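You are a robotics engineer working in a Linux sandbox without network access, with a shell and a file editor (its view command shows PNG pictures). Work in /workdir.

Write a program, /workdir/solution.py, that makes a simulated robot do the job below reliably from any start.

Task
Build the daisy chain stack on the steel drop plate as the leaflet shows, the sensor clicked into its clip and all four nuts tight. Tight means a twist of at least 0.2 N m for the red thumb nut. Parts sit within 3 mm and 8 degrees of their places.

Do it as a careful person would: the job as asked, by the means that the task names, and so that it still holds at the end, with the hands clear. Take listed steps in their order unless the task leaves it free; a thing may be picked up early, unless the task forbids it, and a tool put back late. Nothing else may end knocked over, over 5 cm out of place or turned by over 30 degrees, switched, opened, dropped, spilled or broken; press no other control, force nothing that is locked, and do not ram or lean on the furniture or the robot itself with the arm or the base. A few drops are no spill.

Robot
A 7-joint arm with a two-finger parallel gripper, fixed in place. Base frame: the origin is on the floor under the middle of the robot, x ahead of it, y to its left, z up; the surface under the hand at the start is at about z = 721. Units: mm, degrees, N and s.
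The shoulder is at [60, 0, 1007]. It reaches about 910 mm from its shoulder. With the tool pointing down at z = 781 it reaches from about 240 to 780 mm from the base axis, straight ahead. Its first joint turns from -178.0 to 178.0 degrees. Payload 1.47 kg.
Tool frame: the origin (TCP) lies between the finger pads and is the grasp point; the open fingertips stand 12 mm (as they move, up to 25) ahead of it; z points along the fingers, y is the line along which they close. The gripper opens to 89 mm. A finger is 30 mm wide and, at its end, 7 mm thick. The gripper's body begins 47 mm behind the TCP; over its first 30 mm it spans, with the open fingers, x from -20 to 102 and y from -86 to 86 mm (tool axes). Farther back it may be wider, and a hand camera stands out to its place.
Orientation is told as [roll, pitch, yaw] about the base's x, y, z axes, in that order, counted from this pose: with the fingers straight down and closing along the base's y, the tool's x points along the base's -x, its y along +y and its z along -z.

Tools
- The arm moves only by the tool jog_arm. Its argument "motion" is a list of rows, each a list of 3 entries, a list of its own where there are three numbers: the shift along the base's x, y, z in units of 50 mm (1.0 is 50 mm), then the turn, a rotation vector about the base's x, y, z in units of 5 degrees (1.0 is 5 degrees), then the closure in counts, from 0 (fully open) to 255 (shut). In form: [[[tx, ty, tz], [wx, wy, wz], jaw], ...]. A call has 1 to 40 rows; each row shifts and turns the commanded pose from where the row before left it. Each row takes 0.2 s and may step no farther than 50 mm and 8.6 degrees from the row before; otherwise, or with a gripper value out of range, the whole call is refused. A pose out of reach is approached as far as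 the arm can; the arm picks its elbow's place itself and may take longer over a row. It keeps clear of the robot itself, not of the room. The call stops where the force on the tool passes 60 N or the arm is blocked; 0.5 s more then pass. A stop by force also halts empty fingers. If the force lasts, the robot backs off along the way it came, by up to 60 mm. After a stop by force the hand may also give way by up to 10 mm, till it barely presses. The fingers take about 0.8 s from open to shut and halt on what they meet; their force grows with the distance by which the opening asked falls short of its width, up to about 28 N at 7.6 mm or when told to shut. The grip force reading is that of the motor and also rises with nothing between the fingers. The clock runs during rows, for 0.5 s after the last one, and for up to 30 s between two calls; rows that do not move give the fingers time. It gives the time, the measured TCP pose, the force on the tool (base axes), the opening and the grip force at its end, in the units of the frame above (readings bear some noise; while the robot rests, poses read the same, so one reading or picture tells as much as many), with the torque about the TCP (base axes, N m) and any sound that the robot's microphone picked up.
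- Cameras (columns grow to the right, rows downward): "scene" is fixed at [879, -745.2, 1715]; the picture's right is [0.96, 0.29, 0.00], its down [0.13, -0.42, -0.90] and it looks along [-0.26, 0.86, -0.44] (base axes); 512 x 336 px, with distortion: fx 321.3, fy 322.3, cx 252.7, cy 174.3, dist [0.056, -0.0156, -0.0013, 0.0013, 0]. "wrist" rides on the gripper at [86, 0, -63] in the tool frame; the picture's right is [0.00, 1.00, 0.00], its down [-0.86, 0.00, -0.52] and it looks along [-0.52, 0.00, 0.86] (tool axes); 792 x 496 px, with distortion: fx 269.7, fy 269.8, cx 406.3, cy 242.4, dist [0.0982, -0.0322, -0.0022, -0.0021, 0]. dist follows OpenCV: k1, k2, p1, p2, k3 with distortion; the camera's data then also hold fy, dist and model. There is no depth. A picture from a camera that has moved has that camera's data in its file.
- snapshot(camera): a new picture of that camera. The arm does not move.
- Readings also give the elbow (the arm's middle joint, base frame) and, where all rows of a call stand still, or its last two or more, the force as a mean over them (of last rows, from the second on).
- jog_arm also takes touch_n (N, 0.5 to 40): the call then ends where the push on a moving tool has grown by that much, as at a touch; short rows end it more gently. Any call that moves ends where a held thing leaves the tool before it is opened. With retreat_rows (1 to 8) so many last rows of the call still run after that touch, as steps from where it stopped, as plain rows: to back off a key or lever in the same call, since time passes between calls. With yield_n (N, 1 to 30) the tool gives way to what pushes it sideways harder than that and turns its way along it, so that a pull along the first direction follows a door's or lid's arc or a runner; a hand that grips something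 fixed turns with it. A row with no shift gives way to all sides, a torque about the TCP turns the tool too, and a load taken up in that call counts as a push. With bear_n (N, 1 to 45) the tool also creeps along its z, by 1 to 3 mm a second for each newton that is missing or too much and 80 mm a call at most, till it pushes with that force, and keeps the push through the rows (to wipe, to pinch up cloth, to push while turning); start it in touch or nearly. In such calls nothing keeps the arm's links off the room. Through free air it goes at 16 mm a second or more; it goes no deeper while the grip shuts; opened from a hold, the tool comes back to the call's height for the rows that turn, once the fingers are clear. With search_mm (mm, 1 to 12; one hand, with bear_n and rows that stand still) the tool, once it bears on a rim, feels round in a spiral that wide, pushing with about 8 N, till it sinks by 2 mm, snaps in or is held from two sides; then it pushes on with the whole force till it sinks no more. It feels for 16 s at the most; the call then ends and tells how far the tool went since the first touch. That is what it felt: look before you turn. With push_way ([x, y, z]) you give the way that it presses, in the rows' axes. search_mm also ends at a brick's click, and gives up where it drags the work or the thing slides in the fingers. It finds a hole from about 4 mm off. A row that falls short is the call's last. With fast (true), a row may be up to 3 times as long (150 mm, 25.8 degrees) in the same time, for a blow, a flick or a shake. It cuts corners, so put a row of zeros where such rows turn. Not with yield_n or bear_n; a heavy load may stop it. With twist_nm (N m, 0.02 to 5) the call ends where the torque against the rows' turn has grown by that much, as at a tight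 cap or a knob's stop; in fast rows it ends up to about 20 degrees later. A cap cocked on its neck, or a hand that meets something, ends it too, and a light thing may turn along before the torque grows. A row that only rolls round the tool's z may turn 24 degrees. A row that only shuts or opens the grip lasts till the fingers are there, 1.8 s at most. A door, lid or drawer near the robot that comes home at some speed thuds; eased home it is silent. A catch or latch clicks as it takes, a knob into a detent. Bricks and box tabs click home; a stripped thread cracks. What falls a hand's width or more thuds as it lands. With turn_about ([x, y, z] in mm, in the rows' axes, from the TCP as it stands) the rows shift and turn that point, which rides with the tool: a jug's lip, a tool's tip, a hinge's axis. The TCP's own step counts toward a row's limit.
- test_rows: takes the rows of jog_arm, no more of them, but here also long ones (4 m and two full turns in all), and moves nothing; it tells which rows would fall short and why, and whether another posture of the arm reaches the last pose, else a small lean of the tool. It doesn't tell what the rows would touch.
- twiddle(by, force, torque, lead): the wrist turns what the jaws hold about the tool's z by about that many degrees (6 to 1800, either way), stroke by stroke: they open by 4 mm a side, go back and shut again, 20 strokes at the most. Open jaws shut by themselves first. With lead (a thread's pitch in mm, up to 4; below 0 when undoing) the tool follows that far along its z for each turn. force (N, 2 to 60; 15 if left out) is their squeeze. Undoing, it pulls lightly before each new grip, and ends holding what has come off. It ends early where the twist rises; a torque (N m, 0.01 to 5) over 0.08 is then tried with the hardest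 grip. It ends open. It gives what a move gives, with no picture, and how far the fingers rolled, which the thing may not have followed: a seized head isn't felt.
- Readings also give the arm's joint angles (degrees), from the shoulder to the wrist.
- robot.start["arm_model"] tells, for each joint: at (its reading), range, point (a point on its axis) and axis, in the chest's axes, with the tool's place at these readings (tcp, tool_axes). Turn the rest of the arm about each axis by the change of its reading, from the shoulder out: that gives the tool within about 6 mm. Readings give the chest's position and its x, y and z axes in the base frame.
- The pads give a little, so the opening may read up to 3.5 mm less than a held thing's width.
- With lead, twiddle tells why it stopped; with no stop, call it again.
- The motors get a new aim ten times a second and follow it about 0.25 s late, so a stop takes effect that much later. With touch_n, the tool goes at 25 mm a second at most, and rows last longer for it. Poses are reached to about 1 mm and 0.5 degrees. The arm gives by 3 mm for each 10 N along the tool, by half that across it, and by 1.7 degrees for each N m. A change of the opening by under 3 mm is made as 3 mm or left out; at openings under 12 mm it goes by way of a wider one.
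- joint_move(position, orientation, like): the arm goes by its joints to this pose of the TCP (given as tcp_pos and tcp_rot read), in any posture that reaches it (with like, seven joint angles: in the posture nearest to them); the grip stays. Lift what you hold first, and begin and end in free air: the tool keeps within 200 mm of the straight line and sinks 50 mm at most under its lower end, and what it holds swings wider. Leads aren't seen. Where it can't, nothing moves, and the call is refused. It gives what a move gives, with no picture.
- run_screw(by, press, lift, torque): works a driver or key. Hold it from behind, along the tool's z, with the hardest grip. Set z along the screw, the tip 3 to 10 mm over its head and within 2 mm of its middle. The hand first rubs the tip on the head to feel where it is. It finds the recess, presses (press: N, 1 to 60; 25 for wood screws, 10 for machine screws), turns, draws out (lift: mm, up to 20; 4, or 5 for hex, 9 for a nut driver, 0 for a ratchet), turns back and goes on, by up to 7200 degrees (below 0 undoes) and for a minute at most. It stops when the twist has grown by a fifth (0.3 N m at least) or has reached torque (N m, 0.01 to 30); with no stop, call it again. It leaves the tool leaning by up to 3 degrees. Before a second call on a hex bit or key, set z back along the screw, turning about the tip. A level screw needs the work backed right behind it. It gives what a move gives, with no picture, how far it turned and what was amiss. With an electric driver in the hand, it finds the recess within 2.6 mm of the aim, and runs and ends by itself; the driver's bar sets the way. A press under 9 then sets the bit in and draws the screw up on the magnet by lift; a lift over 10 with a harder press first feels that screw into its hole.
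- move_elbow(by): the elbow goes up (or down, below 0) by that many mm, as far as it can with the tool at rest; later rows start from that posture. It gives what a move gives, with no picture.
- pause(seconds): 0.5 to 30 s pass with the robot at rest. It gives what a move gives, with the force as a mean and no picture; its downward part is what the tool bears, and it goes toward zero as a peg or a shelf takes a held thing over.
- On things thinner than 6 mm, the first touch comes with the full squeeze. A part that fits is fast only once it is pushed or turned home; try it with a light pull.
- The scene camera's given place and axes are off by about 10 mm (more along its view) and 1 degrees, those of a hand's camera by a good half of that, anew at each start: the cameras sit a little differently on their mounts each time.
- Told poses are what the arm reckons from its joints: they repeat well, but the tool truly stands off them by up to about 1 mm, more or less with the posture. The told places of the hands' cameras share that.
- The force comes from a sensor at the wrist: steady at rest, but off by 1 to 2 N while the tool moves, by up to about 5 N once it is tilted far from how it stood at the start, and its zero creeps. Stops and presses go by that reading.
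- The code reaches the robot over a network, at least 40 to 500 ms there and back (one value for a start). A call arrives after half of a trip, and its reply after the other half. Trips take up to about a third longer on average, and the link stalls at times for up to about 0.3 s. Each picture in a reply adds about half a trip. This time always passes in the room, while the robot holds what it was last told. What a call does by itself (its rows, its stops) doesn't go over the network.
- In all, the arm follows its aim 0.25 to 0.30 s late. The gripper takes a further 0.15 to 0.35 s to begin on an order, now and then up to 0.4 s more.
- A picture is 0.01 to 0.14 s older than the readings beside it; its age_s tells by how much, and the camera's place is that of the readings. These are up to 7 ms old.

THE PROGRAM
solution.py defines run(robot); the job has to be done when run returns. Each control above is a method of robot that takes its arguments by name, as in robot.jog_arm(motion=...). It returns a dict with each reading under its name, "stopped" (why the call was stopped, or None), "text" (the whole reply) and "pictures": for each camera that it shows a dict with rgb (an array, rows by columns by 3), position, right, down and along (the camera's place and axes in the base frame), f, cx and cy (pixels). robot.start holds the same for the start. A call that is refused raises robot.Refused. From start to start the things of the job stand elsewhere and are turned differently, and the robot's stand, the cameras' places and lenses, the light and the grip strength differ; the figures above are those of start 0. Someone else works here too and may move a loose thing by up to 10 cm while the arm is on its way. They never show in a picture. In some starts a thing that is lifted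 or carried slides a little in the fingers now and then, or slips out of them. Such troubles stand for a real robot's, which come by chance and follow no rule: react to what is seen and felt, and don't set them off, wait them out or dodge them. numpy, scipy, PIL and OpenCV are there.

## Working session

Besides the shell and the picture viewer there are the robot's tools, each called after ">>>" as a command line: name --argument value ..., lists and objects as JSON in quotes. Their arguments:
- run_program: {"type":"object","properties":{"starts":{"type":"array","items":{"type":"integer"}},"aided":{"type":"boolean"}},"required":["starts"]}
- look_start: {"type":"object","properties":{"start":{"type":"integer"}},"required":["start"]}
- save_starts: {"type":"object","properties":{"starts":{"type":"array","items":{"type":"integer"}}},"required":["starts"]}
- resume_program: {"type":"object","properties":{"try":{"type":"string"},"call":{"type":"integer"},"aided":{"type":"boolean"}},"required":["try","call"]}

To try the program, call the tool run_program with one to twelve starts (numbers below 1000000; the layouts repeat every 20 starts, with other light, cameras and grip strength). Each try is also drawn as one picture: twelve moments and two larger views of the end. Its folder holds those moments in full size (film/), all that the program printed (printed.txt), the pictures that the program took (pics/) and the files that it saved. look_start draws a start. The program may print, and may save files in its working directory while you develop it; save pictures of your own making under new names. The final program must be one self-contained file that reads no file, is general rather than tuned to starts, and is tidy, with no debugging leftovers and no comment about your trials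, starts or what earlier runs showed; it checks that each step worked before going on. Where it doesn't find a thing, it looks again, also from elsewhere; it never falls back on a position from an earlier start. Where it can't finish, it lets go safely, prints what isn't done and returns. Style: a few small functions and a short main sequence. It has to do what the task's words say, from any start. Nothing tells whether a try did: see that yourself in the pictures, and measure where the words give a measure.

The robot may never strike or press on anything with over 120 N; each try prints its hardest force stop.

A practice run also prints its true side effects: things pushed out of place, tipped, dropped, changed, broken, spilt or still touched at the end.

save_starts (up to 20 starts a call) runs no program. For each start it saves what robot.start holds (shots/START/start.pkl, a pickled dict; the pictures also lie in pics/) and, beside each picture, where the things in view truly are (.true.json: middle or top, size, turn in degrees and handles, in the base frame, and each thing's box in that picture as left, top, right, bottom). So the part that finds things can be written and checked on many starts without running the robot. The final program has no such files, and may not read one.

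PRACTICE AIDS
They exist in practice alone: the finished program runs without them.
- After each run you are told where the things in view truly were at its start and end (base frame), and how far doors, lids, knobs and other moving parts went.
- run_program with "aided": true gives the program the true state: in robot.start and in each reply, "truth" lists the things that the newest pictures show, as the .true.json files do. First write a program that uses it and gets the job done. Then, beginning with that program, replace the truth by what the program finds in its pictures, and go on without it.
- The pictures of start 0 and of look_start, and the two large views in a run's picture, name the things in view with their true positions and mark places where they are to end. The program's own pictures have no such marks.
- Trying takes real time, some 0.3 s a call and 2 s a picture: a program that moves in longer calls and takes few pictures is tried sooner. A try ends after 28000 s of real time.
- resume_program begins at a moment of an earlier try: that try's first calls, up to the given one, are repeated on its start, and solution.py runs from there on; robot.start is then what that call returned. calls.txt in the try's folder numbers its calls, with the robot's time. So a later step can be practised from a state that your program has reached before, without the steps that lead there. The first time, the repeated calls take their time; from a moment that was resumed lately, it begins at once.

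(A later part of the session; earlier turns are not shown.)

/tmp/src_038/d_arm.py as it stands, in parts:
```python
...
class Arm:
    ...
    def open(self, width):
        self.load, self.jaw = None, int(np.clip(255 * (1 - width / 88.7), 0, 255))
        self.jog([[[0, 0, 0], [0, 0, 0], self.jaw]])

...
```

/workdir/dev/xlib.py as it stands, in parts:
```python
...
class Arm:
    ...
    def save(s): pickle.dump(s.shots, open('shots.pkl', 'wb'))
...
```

>>> run_program --starts '[400,401,402,403,404,405,406,407,408,409]'

```text
start 400: the program ran to its end; ended at 1206 s after 841 calls; force stops 0; side effects: none; picture: runs/038_start400/film.png
truly, at the start (base frame, mm): short silver spacer middle [575.0, 107.0, 727.0], turned 97.0 degrees; long brass spacer middle [501.0, 48.0, 733.0], turned -11.0 degrees; short silver spacer middle [384.0, 263.0, 727.0], turned -134.0 degrees; long brass spacer middle [672.0, 185.0, 733.0], turned 96.0 degrees; short silver spacer middle [521.0, 422.0, 727.0], turned 19.0 degrees; long brass spacer middle [669.0, 334.0, 733.0], turned 76.0 degrees; short silver spacer middle [505.0, 367.0, 727.0], turned 122.0 degrees; long brass spacer middle [390.0, 141.0, 733.0], turned -80.0 degrees; green daisy chain board middle [160.0, 468.0, 729.0], turned -82.0 degrees; blue daisy chain board middle [278.0, 623.0, 729.0], turned 11.0 degrees; red thumb nut middle [523.0, 319.0, 735.0], turned 55.0 degrees; red thumb nut middle [264.0, 258.0, 729.0], turned -124.0 degrees; red thumb nut middle [336.0, 230.0, 729.0], turned 4.0 degrees; red thumb nut middle [568.0, 243.0, 735.0], turned -75.0 degrees; purple shock sensor middle [404.0, 525.0, 729.0], turned -177.0 degrees; red test lead middle [628.0, 44.0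, 724.0]
truly, at the end (base frame, mm): green daisy chain board middle [347.0, 397.0, 755.0], turned -45.0 degrees; blue daisy chain board middle [347.0, 398.0, 781.0], turned -46.0 degrees; red thumb nut middle [329.0, 457.0, 782.0], turned 106.0 degrees; red thumb nut middle [287.0, 416.0, 782.0], turned 16.0 degrees; red thumb nut middle [407.0, 378.0, 782.0], turned 138.0 degrees; red thumb nut middle [366.0, 337.0, 782.0], turned 42.0 degrees; purple shock sensor middle [414.0, 329.0, 747.0], turned -47.0 degrees; steel drop plate middle [359.0, 386.0, 751.0], turned -45.0 degrees; daisy chain stack leaflet middle [585.0, 604.0, 854.0], turned -45.0 degrees

start 401: the program ran to its end; ended at 1393 s after 964 calls; force stops 0; side effects: none; picture: runs/038_start401/film.png
truly, at the start (base frame, mm): short silver spacer middle [557.0, 139.0, 719.0], turned -111.0 degrees; long brass spacer middle [476.0, 162.0, 725.0], turned 107.0 degrees; short silver spacer middle [528.0, 396.0, 719.0], turned 1.0 degrees; long brass spacer middle [494.0, 488.0, 725.0], turned 125.0 degrees; long brass spacer middle [507.0, 118.0, 725.0], turned 48.0 degrees; short silver spacer middle [755.0, 286.0, 719.0], turned 12.0 degrees; long brass spacer middle [571.0, 352.0, 731.0], turned -51.0 degrees; green daisy chain board middle [148.0, 531.0, 721.0], turned -78.0 degrees; blue daisy chain board middle [290.0, 654.0, 721.0], turned -152.0 degrees; red thumb nut middle [640.0, 159.0, 720.0], turned 166.0 degrees; red thumb nut middle [342.0, 360.0, 720.0], turned -16.0 degrees; red thumb nut middle [543.0, 531.0, 720.0], turned -3.0 degrees; red thumb nut middle [391.0, 308.0, 720.0], turned -68.0 degrees; purple shock sensor middle [453.0,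 531.0, 721.0], turned -45.0 degrees; steel drop plate middle [397.0, 450.0, 743.0], turned -42.0 degrees
truly, at the end (base frame, mm): green daisy chain board middle [384.0, 459.0, 747.0], turned -42.0 degrees; blue daisy chain board middle [385.0, 459.0, 773.0], turned -42.0 degrees; red thumb nut middle [407.0, 400.0, 773.0], turned 5.0 degrees; red thumb nut middle [363.0, 518.0, 773.0], turned 42.0 degrees; red thumb nut middle [324.0, 475.0, 773.0], turned -38.0 degrees; red thumb nut middle [446.0, 443.0, 773.0], turned 92.0 degrees; purple shock sensor middle [455.0, 396.0, 739.0], turned 138.0 degrees; steel drop plate middle [397.0, 449.0, 743.0], turned -42.0 degrees

start 402: the program ran to its end; ended at 1473 s after 1000 calls; force stops 0; side effects: none; picture: runs/038_start402/film.png
truly, at the start (base frame, mm): short silver spacer middle [326.0, 324.0, 732.0], turned -9.0 degrees; long brass spacer middle [525.0, 196.0, 738.0], turned 16.0 degrees; short silver spacer middle [557.0, 109.0, 738.0], turned 113.0 degrees; long brass spacer middle [685.0, 29.0, 738.0], turned 94.0 degrees; short silver spacer middle [591.0, 377.0, 732.0], turned 142.0 degrees; long brass spacer middle [794.0, 117.0, 738.0], turned -120.0 degrees; short silver spacer middle [433.0, 76.0, 732.0], turned -4.0 degrees; green daisy chain board middle [270.0, 412.0, 735.0], turned -142.0 degrees; blue daisy chain board middle [392.0, 598.0, 735.0], turned 39.0 degrees; red thumb nut middle [641.0, 335.0, 734.0], turned 155.0 degrees; red thumb nut middle [678.0, 277.0, 734.0], turned 138.0 degrees; red thumb nut middle [558.0, 340.0, 734.0], turned 61.0 degrees; red thumb nut middle [345.0, 229.0, 734.0], turned 73.0 degrees; purple shock sensor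 middle [392.0, 491.0, 734.0], turned -117.0 degrees; steel drop plate middle [449.0, 304.0, 757.0], turned -49.0 degrees; daisy chain stack leaflet middle [744.0, 444.0, 859.0], turned -49.0 degrees
truly, at the end (base frame, mm): green daisy chain board middle [437.0, 312.0, 761.0], turned -50.0 degrees; blue daisy chain board middle [438.0, 312.0, 786.0], turned -51.0 degrees; red thumb nut middle [380.0, 337.0, 787.0], turned 96.0 degrees; red thumb nut middle [451.0, 251.0, 787.0], turned 50.0 degrees; red thumb nut middle [425.0, 374.0, 787.0], turned -164.0 degrees; red thumb nut middle [496.0, 288.0, 787.0], turned -171.0 degrees; purple shock sensor middle [499.0, 239.0, 753.0], turned 130.0 degrees; steel drop plate middle [448.0, 300.0, 757.0], turned -50.0 degrees; daisy chain stack leaflet middle [744.0, 444.0, 859.0], turned -49.0 degrees

start 403: the program ran to its end; ended at 1548 s after 881 calls; force stops 0; side effects: none; picture: runs/038_start403/film.png
truly, at the start (base frame, mm): short silver spacer middle [439.0, 235.0, 725.0], turned 90.0 degrees; short silver spacer middle [474.0, 283.0, 725.0], turned -164.0 degrees; long brass spacer middle [509.0, 165.0, 725.0], turned 148.0 degrees; short silver spacer middle [545.0, 545.0, 719.0], turned -126.0 degrees; long brass spacer middle [548.0, 354.0, 731.0], turned -165.0 degrees; short silver spacer middle [605.0, 302.0, 719.0], turned 132.0 degrees; long brass spacer middle [722.0, 396.0, 725.0], turned -71.0 degrees; green daisy chain board middle [129.0, 594.0, 721.0], turned 35.0 degrees; blue daisy chain board middle [220.0, 460.0, 721.0], turned -71.0 degrees; red thumb nut middle [442.0, 608.0, 720.0], turned 99.0 degrees; red thumb nut middle [508.0, 391.0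, 727.0], turned 71.0 degrees; red thumb nut middle [344.0, 401.0, 720.0], turned -128.0 degrees; red thumb nut middle [369.0, 240.0, 720.0], turned 174.0 degrees; red test lead middle [618.0, 161.0, 715.0]; yellow test lead middle [713.0, 74.0, 715.0]; red banana plug middle [700.0, 247.0, 719.0], turned -65.0 degrees
truly, at the end (base frame, mm): green daisy chain board middle [344.0, 524.0, 747.0], turned -48.0 degrees; blue daisy chain board middle [343.0, 524.0, 773.0], turned -48.0 degrees; red thumb nut middle [403.0, 502.0, 773.0], turned -5.0 degrees; red thumb nut middle [284.0, 545.0, 773.0], turned -126.0 degrees; red thumb nut middle [360.0, 463.0, 773.0], turned -42.0 degrees; purple shock sensor middle [408.0, 454.0, 739.0], turned 42.0 degrees; steel drop plate middle [354.0, 512.0, 743.0], turned -48.0 degrees

start 404: the program ran to its end; ended at 1468 s after 952 calls; force stops 0; side effects: none; picture: runs/038_start404/film.png
truly, at the start (base frame, mm): short silver spacer middle [396.0, 295.0, 730.0], turned -89.0 degrees; long brass spacer middle [439.0, 541.0, 736.0], turned 90.0 degrees; short silver spacer middle [483.0, 193.0, 736.0], turned -99.0 degrees; long brass spacer middle [513.0, 536.0, 736.0], turned 78.0 degrees; short silver spacer middle [680.0, 295.0, 730.0], turned 30.0 degrees; long brass spacer middle [468.0, 464.0, 736.0], turned 104.0 degrees; short silver spacer middle [311.0, 337.0, 730.0], turned 126.0 degrees; long brass spacer middle [241.0, 354.0, 736.0], turned -178.0 degrees; green daisy chain board middle [313.0, 782.0, 732.0], turned 44.0 degrees; blue daisy chain board middle [247.0, 648.0, 732.0], turned -32.0 degrees; red thumb nut middle [500.0, 293.0, 737.0], turned -120.0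 degrees; red thumb nut middle [720.0, 247.0, 731.0], turned 1.0 degrees; red thumb nut middle [532.0, 140.0, 731.0], turned 168.0 degrees; red thumb nut middle [336.0, 285.0, 731.0], turned -166.0 degrees; purple shock sensor middle [420.0, 624.0, 732.0], turned 70.0 degrees; steel drop plate middle [373.0, 451.0, 754.0], turned -46.0 degrees
truly, at the end (base frame, mm): green daisy chain board middle [361.0, 463.0, 758.0], turned -46.0 degrees; blue daisy chain board middle [361.0, 463.0, 783.0], turned -46.0 degrees; red thumb nut middle [421.0, 443.0, 784.0], turned 20.0 degrees; red thumb nut middle [380.0, 403.0, 784.0], turned -19.0 degrees; red thumb nut middle [302.0, 484.0, 784.0], turned -38.0 degrees; red thumb nut middle [344.0, 524.0, 784.0], turned -34.0 degrees; purple shock sensor middle [427.0, 395.0, 750.0], turned -47.0 degrees; steel drop plate middle [373.0, 452.0, 754.0], turned -46.0 degrees; red banana plug middle [672.0, 193.0, 730.0], turned -46.0 degrees; red test lead middle [599.0, 80.0, 726.0]; daisy chain stack leaflet middle [600.0, 670.0, 856.0], turned -46.0 degrees

start 405: the program ran to its end; ended at 1378 s after 860 calls; force stops 0; side effects: none; picture: runs/038_start405/film.png
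truly, at the start (base frame, mm): short silver spacer middle [508.0, 194.0, 730.0], turned 119.0 degrees; long brass spacer middle [268.0, 279.0, 736.0], turned -22.0 degrees; short silver spacer middle [255.0, 374.0, 730.0], turned -22.0 degrees; long brass spacer middle [316.0, 684.0, 736.0], turned 144.0 degrees; short silver spacer middle [387.0, 180.0, 730.0], turned 178.0 degrees; long brass spacer middle [310.0, 373.0, 736.0], turned -85.0 degrees; short silver spacer middle [581.0, 250.0, 730.0], turned 164.0 degrees; long brass spacer middle [283.0, 338.0, 736.0], turned 51.0 degrees; green daisy chain board middle [109.0, 461.0, 732.0], turned 97.0 degrees; blue daisy chain board middle [203.0, 661.0, 732.0], turned 56.0 degrees; red thumb nut middle [428.0, 318.0, 737.0], turned 4.0 degrees; red thumb nut middle [452.0, 514.0, 731.0], turned -122.0 degrees; red thumb nut middle [442.0, 626.0, 731.0], turned 108.0 degrees; red thumb nut middle [395.0, 601.0, 731.0], turned 123.0 degrees; red test lead middle [585.0, 154.0, 726.0]
truly, at the end (base frame, mm): green daisy chain board middle [277.0, 510.0, 758.0], turned -39.0 degrees; blue daisy chain board middle [277.0, 510.0, 784.0], turned -39.0 degrees; red thumb nut middle [216.0, 523.0, 784.0], turned 149.0 degrees; red thumb nut middle [252.0, 568.0, 784.0], turned 144.0 degrees; red thumb nut middle [302.0, 452.0, 784.0], turned 27.0 degrees; red thumb nut middle [339.0, 497.0, 784.0], turned 49.0 degrees; purple shock sensor middle [351.0, 450.0, 750.0], turned 50.0 degrees; steel drop plate middle [290.0, 500.0, 754.0], turned -39.0 degrees

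start 406: the program ran to its end; ended at 1568 s after 891 calls; force stops 0; side effects: none; picture: runs/038_start406/film.png
truly, at the start (base frame, mm): short silver spacer middle [704.0, -23.0, 733.0], turned -159.0 degrees; long brass spacer middle [620.0, 376.0, 739.0], turned 113.0 degrees; short silver spacer middle [579.0, -78.0, 733.0], turned -21.0 degrees; long brass spacer middle [489.0, 108.0, 739.0], turned -177.0 degrees; short silver spacer middle [388.0, 238.0, 733.0], turned 12.0 degrees; long brass spacer middle [316.0, -6.0, 739.0], turned 146.0 degrees; short silver spacer middle [615.0, 47.0, 739.0], turned 73.0 degrees; long brass spacer middle [378.0, 325.0, 739.0], turned -148.0 degrees; green daisy chain board middle [322.0, 437.0, 736.0], turned -112.0 degrees; blue daisy chain board middle [553.0, 470.0, 736.0], turned -178.0 degrees; red thumb nut middle [639.0, 217.0, 735.0], turned 7.0 degrees; red thumb nut middle [468.0, -109.0, 735.0], turned 18.0 degrees; red thumb nut middle [482.0, 26.0, 741.0], turned -144.0 degrees; red thumb nut middle [323.0, 146.0, 735.0], turned 140.0 degrees; purple shock sensor middle [637.0, 324.0, 735.0], turned 24.0 degrees; steel drop plate middle [472.0, 231.0, 758.0], turned -84.0 degrees
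truly, at the end (base frame, mm): green daisy chain board middle [471.0, 247.0, 762.0], turned -85.0 degrees; blue daisy chain board middle [471.0, 247.0, 787.0], turned -84.0 degrees; red thumb nut middle [437.0, 300.0, 788.0], turned 25.0 degrees; red thumb nut middle [447.0, 188.0, 788.0], turned -135.0 degrees; red thumb nut middle [505.0, 194.0, 788.0], turned -166.0 degrees; red thumb nut middle [495.0, 305.0, 788.0], turned -91.0 degrees; purple shock sensor middle [480.0, 152.0, 753.0], turned -84.0 degrees; steel drop plate middle [473.0, 231.0, 758.0], turned -85.0 degrees; daisy chain stack leaflet middle [803.0, 319.0, 860.0], turned -91.0 degrees; red banana plug middle [538.0, -189.0, 733.0], turned -84.0 degrees

start 407: the program ran to its end; ended at 1359 s after 884 calls; force stops 0; side effects: none; picture: runs/038_start407/film.png
truly, at the start (base frame, mm): short silver spacer middle [188.0, 343.0, 716.0], turned -35.0 degrees; long brass spacer middle [352.0, 515.0, 722.0], turned 100.0 degrees; short silver spacer middle [380.0, 453.0, 716.0], turned 123.0 degrees; long brass spacer middle [381.0, 133.0, 722.0], turned 32.0 degrees; short silver spacer middle [100.0, 477.0, 716.0], turned 26.0 degrees; long brass spacer middle [331.0, 208.0, 722.0], turned -6.0 degrees; short silver spacer middle [582.0, 424.0, 716.0], turned -25.0 degrees; long brass spacer middle [156.0, 371.0, 722.0], turned 116.0 degrees; green daisy chain board middle [10.0, 618.0, 719.0], turned 145.0 degrees; blue daisy chain board middle [313.0, 657.0, 719.0], turned 125.0 degrees; red thumb nut middle [602.0, 616.0, 718.0], turned -176.0 degrees; red thumb nut middle [80.0, 424.0, 718.0], turned 138.0 degrees; red thumb nut middle [532.0, 285.0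, 718.0], turned 159.0 degrees; red thumb nut middle [278.0, 314.0, 718.0], turned -37.0 degrees; purple shock sensor middle [144.0, 568.0, 718.0], turned -173.0 degrees; steel drop plate middle [248.0, 487.0, 741.0], turned -41.0 degrees
truly, at the end (base frame, mm): green daisy chain board middle [234.0, 498.0, 745.0], turned -41.0 degrees; blue daisy chain board middle [235.0, 498.0, 770.0], turned -41.0 degrees; red thumb nut middle [258.0, 439.0, 771.0], turned -176.0 degrees; red thumb nut middle [296.0, 483.0, 771.0], turned -106.0 degrees; red thumb nut middle [173.0, 512.0, 771.0], turned 6.0 degrees; red thumb nut middle [211.0, 556.0, 771.0], turned -173.0 degrees; purple shock sensor middle [307.0, 436.0, 737.0], turned 139.0 degrees; steel drop plate middle [247.0, 487.0, 741.0], turned -41.0 degrees; red banana plug middle [527.0, 241.0, 717.0], turned 29.0 degrees

start 408: the program ran to its end; ended at 1206 s after 781 calls; force stops 0; side effects: none; picture: runs/038_start408/film.png
truly, at the start (base frame, mm): short silver spacer middle [501.0, 465.0, 719.0], turned 3.0 degrees; long brass spacer middle [459.0, 365.0, 731.0], turned -175.0 degrees; short silver spacer middle [382.0, 409.0, 719.0], turned 66.0 degrees; long brass spacer middle [449.0, 507.0, 725.0], turned -163.0 degrees; short silver spacer middle [430.0, 138.0, 719.0], turned -111.0 degrees; long brass spacer middle [457.0, 281.0, 731.0], turned 104.0 degrees; short silver spacer middle [170.0, 390.0, 719.0], turned 151.0 degrees; long brass spacer middle [545.0, 441.0, 725.0], turned 162.0 degrees; green daisy chain board middle [34.0, 497.0, 721.0], turned 4.0 degrees; blue daisy chain board middle [115.0, 654.0, 721.0], turned -60.0 degrees; red thumb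 nut middle [361.0, 593.0, 720.0], turned -69.0 degrees; red thumb nut middle [535.0, 277.0, 720.0], turned -46.0 degrees; red thumb nut middle [408.0, 464.0, 720.0], turned 49.0 degrees; red thumb nut middle [320.0, 327.0, 720.0], turned 155.0 degrees; purple shock sensor middle [311.0, 536.0, 721.0], turned 154.0 degrees; steel drop plate middle [258.0, 455.0, 743.0], turned -38.0 degrees
truly, at the end (base frame, mm): green daisy chain board middle [246.0, 465.0, 747.0], turned -38.0 degrees; blue daisy chain board middle [245.0, 465.0, 772.0], turned -38.0 degrees; red thumb nut middle [183.0, 477.0, 773.0], turned -127.0 degrees; red thumb nut middle [271.0, 408.0, 773.0], turned 111.0 degrees; red thumb nut middle [307.0, 453.0, 773.0], turned 179.0 degrees; red thumb nut middle [219.0, 523.0, 773.0], turned -150.0 degrees; purple shock sensor middle [320.0, 406.0, 739.0], turned 144.0 degrees; steel drop plate middle [258.0, 455.0, 743.0], turned -38.0 degrees; daisy chain stack leaflet middle [491.0, 701.0, 845.0], turned -33.0 degrees

start 409: the program ran to its end; ended at 1329 s after 897 calls; force stops 0; side effects: none; picture: runs/038_start409/film.png
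truly, at the start (base frame, mm): short silver spacer middle [425.0, 554.0, 727.0], turned 14.0 degrees; long brass spacer middle [624.0, 281.0, 733.0], turned -154.0 degrees; short silver spacer middle [479.0, 72.0, 727.0], turned 169.0 degrees; long brass spacer middle [677.0, 280.0, 733.0], turned -44.0 degrees; long brass spacer middle [629.0, 399.0, 733.0], turned 125.0 degrees; long brass spacer middle [398.0, 147.0, 733.0], turned 100.0 degrees; green daisy chain board middle [262.0, 335.0, 729.0], turned -45.0 degrees; blue daisy chain board middle [193.0, 636.0, 729.0], turned -44.0 degrees; red thumb nut middle [383.0, 597.0, 728.0], turned -30.0 degrees; red thumb nut middle [662.0, 473.0, 728.0], turned 133.0 degrees; red thumb nut middle [311.0, 602.0, 728.0], turned -132.0 degrees; red thumb nut middle [452.0, 493.0, 728.0], turned 179.0 degrees; red test lead middle [517.0, 108.0, 723.0]; red banana plug middle [593.0, 219.0, 727.0], turned -55.0 degrees; red banana plug middle [641.0, 110.0, 727.0], turned -75.0 degrees
truly, at the end (base frame, mm): green daisy chain board middle [302.0, 475.0, 755.0], turned -46.0 degrees; blue daisy chain board middle [303.0, 476.0, 780.0], turned -45.0 degrees; red thumb nut middle [243.0, 495.0, 781.0], turned -90.0 degrees; red thumb nut middle [322.0, 415.0, 781.0], turned 26.0 degrees; red thumb nut middle [285.0, 536.0, 781.0], turned 141.0 degrees; red thumb nut middle [363.0, 456.0, 781.0], turned -131.0 degrees; purple shock sensor middle [370.0, 408.0, 747.0], turned -44.0 degrees; steel drop plate middle [315.0, 464.0, 751.0], turned -46.0 degrees; red banana plug middle [593.0, 219.0, 727.0], turned -55.0 degrees; red test lead middle [515.0, 113.0, 723.0]; daisy chain stack leaflet middle [540.0,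 697.0, 853.0], turned -46.0 degrees
```

```bash
cd /workdir && md5sum solution.py && ls runs/038_start403 && tail -30 runs/038_start403/calls.txt | cut -c1-200 && ls runs/038_start403/pics | tail -12
```

```text
d8e68dc5575789d1bafc9aa0bd96a7b6  solution.py
calls.txt
film
film.png
pics
printed.txt
solution.py
852 1515.4 s jog_arm
853 1515.7 s snapshot
854 1517.0 s jog_arm
855 1517.3 s snapshot
856 1519.3 s jog_arm
857 1519.7 s snapshot
858 1520.9 s jog_arm
859 1521.3 s snapshot
860 1522.5 s jog_arm
861 1522.8 s snapshot
862 1524.1 s jog_arm
863 1524.4 s snapshot
864 1525.7 s jog_arm
865 1526.0 s snapshot
866 1527.3 s jog_arm
867 1527.6 s snapshot
868 1528.9 s jog_arm
869 1529.2 s snapshot
870 1530.5 s jog_arm
871 1530.8 s snapshot
872 1533.8 s jog_arm
873 1535.1 s jog_arm
874 1536.9 s jog_arm
875 1538.7 s jog_arm
876 1539.0 s snapshot
877 1540.3 s jog_arm
878 1540.6 s snapshot
879 1543.6 s jog_arm
880 1545.9 s joint_move
881 1548.2 s joint_move
925_wrist.json
925_wrist.png
927_wrist.json
927_wrist.png
929_wrist.json
929_wrist.png
931_wrist.json
931_wrist.png
936_wrist.json
936_wrist.png
938_wrist.json
938_wrist.png
```

View /workdir/runs/038_start403/film.png

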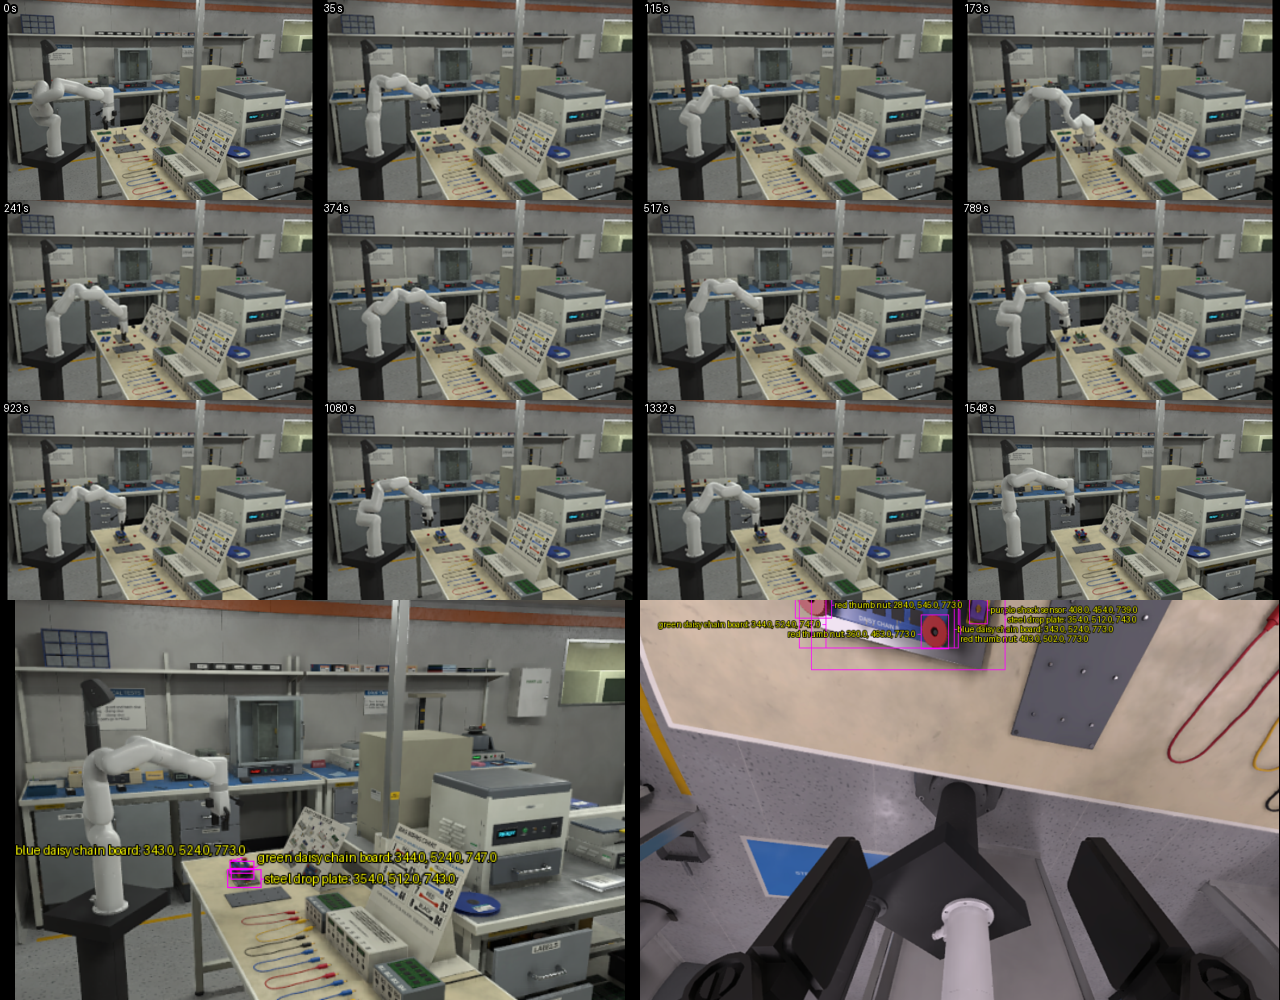

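```bash
cd /workdir && python - <<'E'
from PIL import Image
ims=[Image.open(f'runs/038_start403/pics/{n}_wrist.png') for n in (929,931,936,938)]
w,h=ims[0].size
o=Image.new('RGB',(2*w,2*h))
for i,m in enumerate(ims): o.paste(m,((i%2)*w,(i//2)*h))
o.save('/tmp/a.png')
E
```

```text
(no output)
```

View /tmp/a.png

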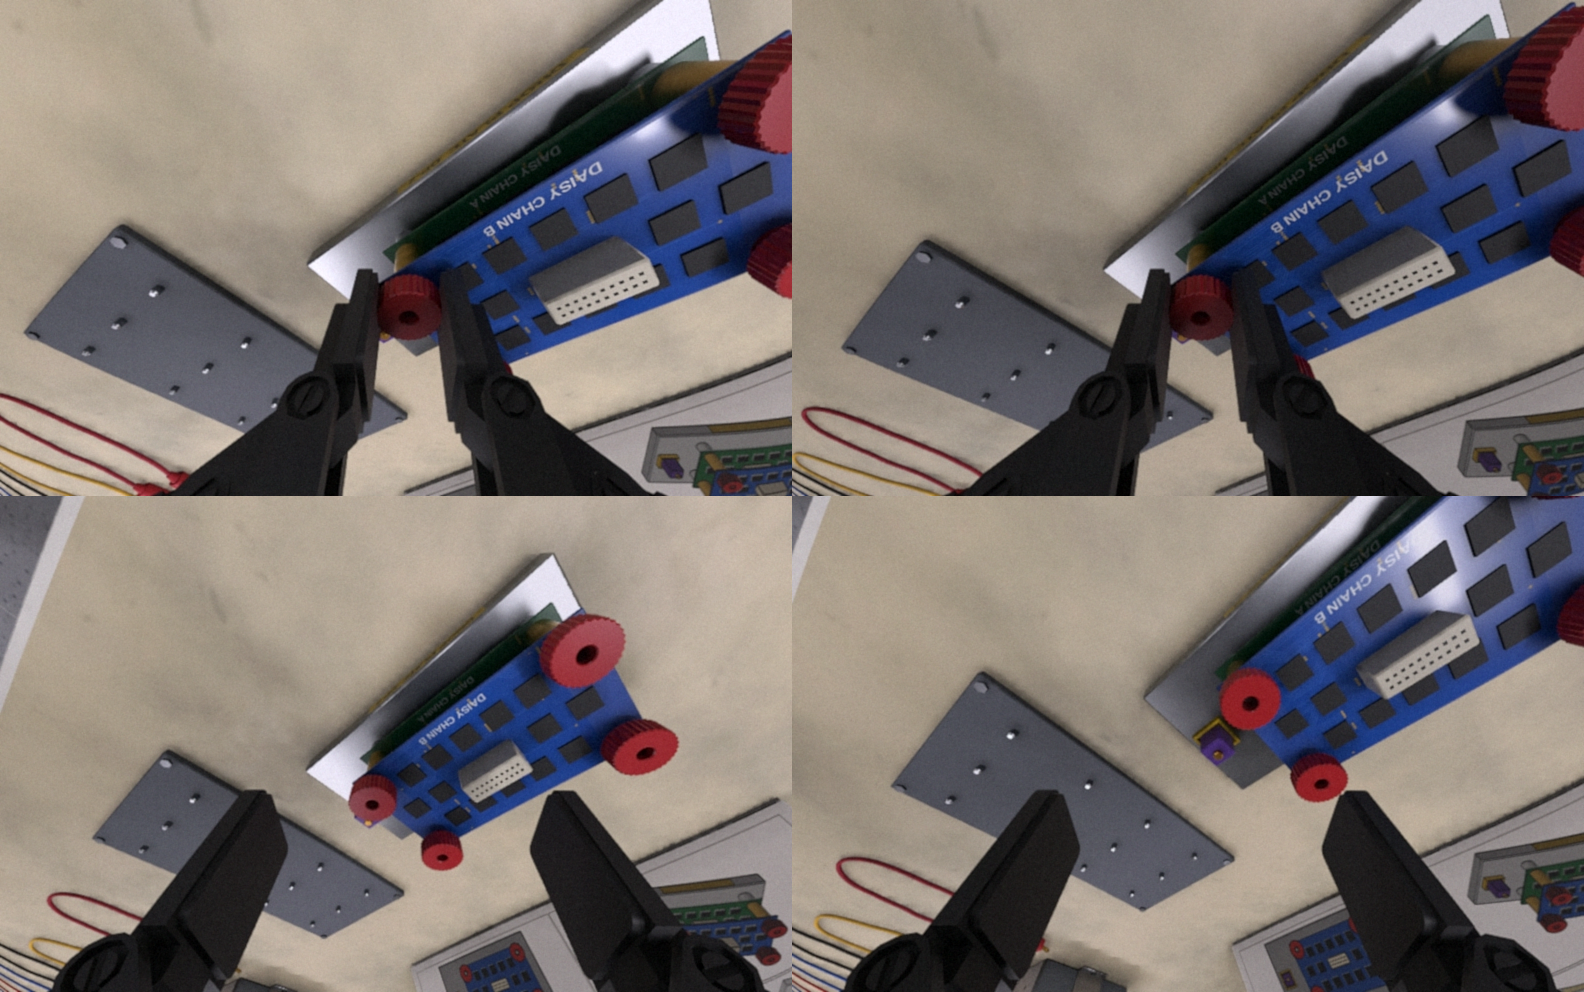

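>>> run_program --starts '[410,411,412,413,414,415,416,417,418,419]'

```text
start 410: the simulator could not run this start; take another

start 411: the simulator could not run this start; take another

start 412: the simulator could not run this start; take another

start 413: the simulator could not run this start; take another

start 414: the simulator could not run this start; take another

start 415: the simulator could not run this start; take another

start 416: the simulator could not run this start; take another

start 417: the simulator could not run this start; take another

start 418: the simulator could not run this start; take another

start 419: the simulator could not run this start; take another
```

```bash
cd /workdir && df -h . /tmp | cat && du -sh runs && ls runs | tail -14 && free -g && md5sum solution.py
```

```text
Filesystem      Size  Used Avail Use% Mounted on
/dev/vda        252G   18G   64G  22% /
/dev/vda        252G   18G   64G  22% /
17G	runs
038_start406
038_start407
038_start408
038_start409
039_start410
039_start411
039_start412
039_start413
039_start414
039_start415
039_start416
039_start417
039_start418
039_start419
               total        used        free      shared  buff/cache   available
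Mem:               3           0           3           0           0           3
Swap:              0           0           0
d8e68dc5575789d1bafc9aa0bd96a7b6  solution.py
```

```bash
cd /workdir && ls -la runs/039_start410 runs/039_start419; cat runs/039_start410/printed.txt 2>/dev/null | head; wc -l runs/039_start41*/calls.txt 2>/dev/null
```

```text
runs/039_start410:
total 88
drwxr-xr-x   4 agent agent  4096 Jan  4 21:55 .
drwxr-xr-x 190 agent agent  4096 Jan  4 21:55 ..
drwxr-xr-x   2 agent agent  4096 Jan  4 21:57 .link
drwxr-xr-x   2 agent agent  4096 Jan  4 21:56 pics
-rw-r--r--   1 agent agent     0 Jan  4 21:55 printed.txt
-rw-r--r--   1 agent agent 71689 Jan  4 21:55 solution.py

runs/039_start419:
total 88
drwxr-xr-x   4 agent agent  4096 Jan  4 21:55 .
drwxr-xr-x 190 agent agent  4096 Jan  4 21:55 ..
drwxr-xr-x   2 agent agent  4096 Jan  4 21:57 .link
drwxr-xr-x   2 agent agent  4096 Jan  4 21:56 pics
-rw-r--r--   1 agent agent     0 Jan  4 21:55 printed.txt
-rw-r--r--   1 agent agent 71689 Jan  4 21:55 solution.py
```

>>> run_program --starts '[430]'

```text
start 430: the program ran to its end; ended at 1272 s after 874 calls; force stops 0; side effects: none; picture: runs/040_start430/film.png
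truly, at the start (base frame, mm): short silver spacer middle [488.0, 596.0, 718.0], turned 85.0 degrees; long brass spacer middle [347.0, 267.0, 724.0], turned -46.0 degrees; short silver spacer middle [283.0, 419.0, 718.0], turned -164.0 degrees; long brass spacer middle [530.0, 261.0, 730.0], turned 28.0 degrees; short silver spacer middle [371.0, 195.0, 718.0], turned 82.0 degrees; long brass spacer middle [571.0, 408.0, 724.0], turned 174.0 degrees; short silver spacer middle [520.0, 482.0, 718.0], turned -174.0 degrees; long brass spacer middle [677.0, 213.0, 724.0], turned 66.0 degrees; green daisy chain board middle [168.0, 515.0, 720.0], turned -65.0 degrees; blue daisy chain board middle [379.0, 726.0, 720.0], turned -162.0 degrees; red thumb nut middle [664.0, 378.0, 719.0], turned 161.0 degrees; red thumb nut middle [481.0, 49.0, 719.0], turned -162.0 degrees; red thumb nut middle [603.0, 309.0, 725.0], turned 91.0 degrees; red thumb nut middle [466.0, 285.0, 719.0], turned -13.0 degrees; purple shock sensor middle [465.0, 546.0, 720.0], turned 47.0 degrees; steel drop plate middle [411.0, 429.0, 742.0], turned -51.0 degrees
truly, at the end (base frame, mm): green daisy chain board middle [399.0, 441.0, 746.0], turned -51.0 degrees; blue daisy chain board middle [399.0, 441.0, 772.0], turned -51.0 degrees; red thumb nut middle [342.0, 467.0, 772.0], turned 117.0 degrees; red thumb nut middle [412.0, 379.0, 772.0], turned -16.0 degrees; red thumb nut middle [457.0, 415.0, 772.0], turned -131.0 degrees; red thumb nut middle [388.0, 503.0, 772.0], turned 44.0 degrees; purple shock sensor middle [459.0, 366.0, 738.0], turned -51.0 degrees; steel drop plate middle [410.0, 428.0, 742.0], turned -52.0 degrees; red banana plug middle [664.0, 125.0, 718.0], turned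 -49.0 degrees; daisy chain stack leaflet middle [674.0, 581.0, 845.0], turned -50.0 degrees; red test lead middle [598.0, 31.0, 714.0]
```

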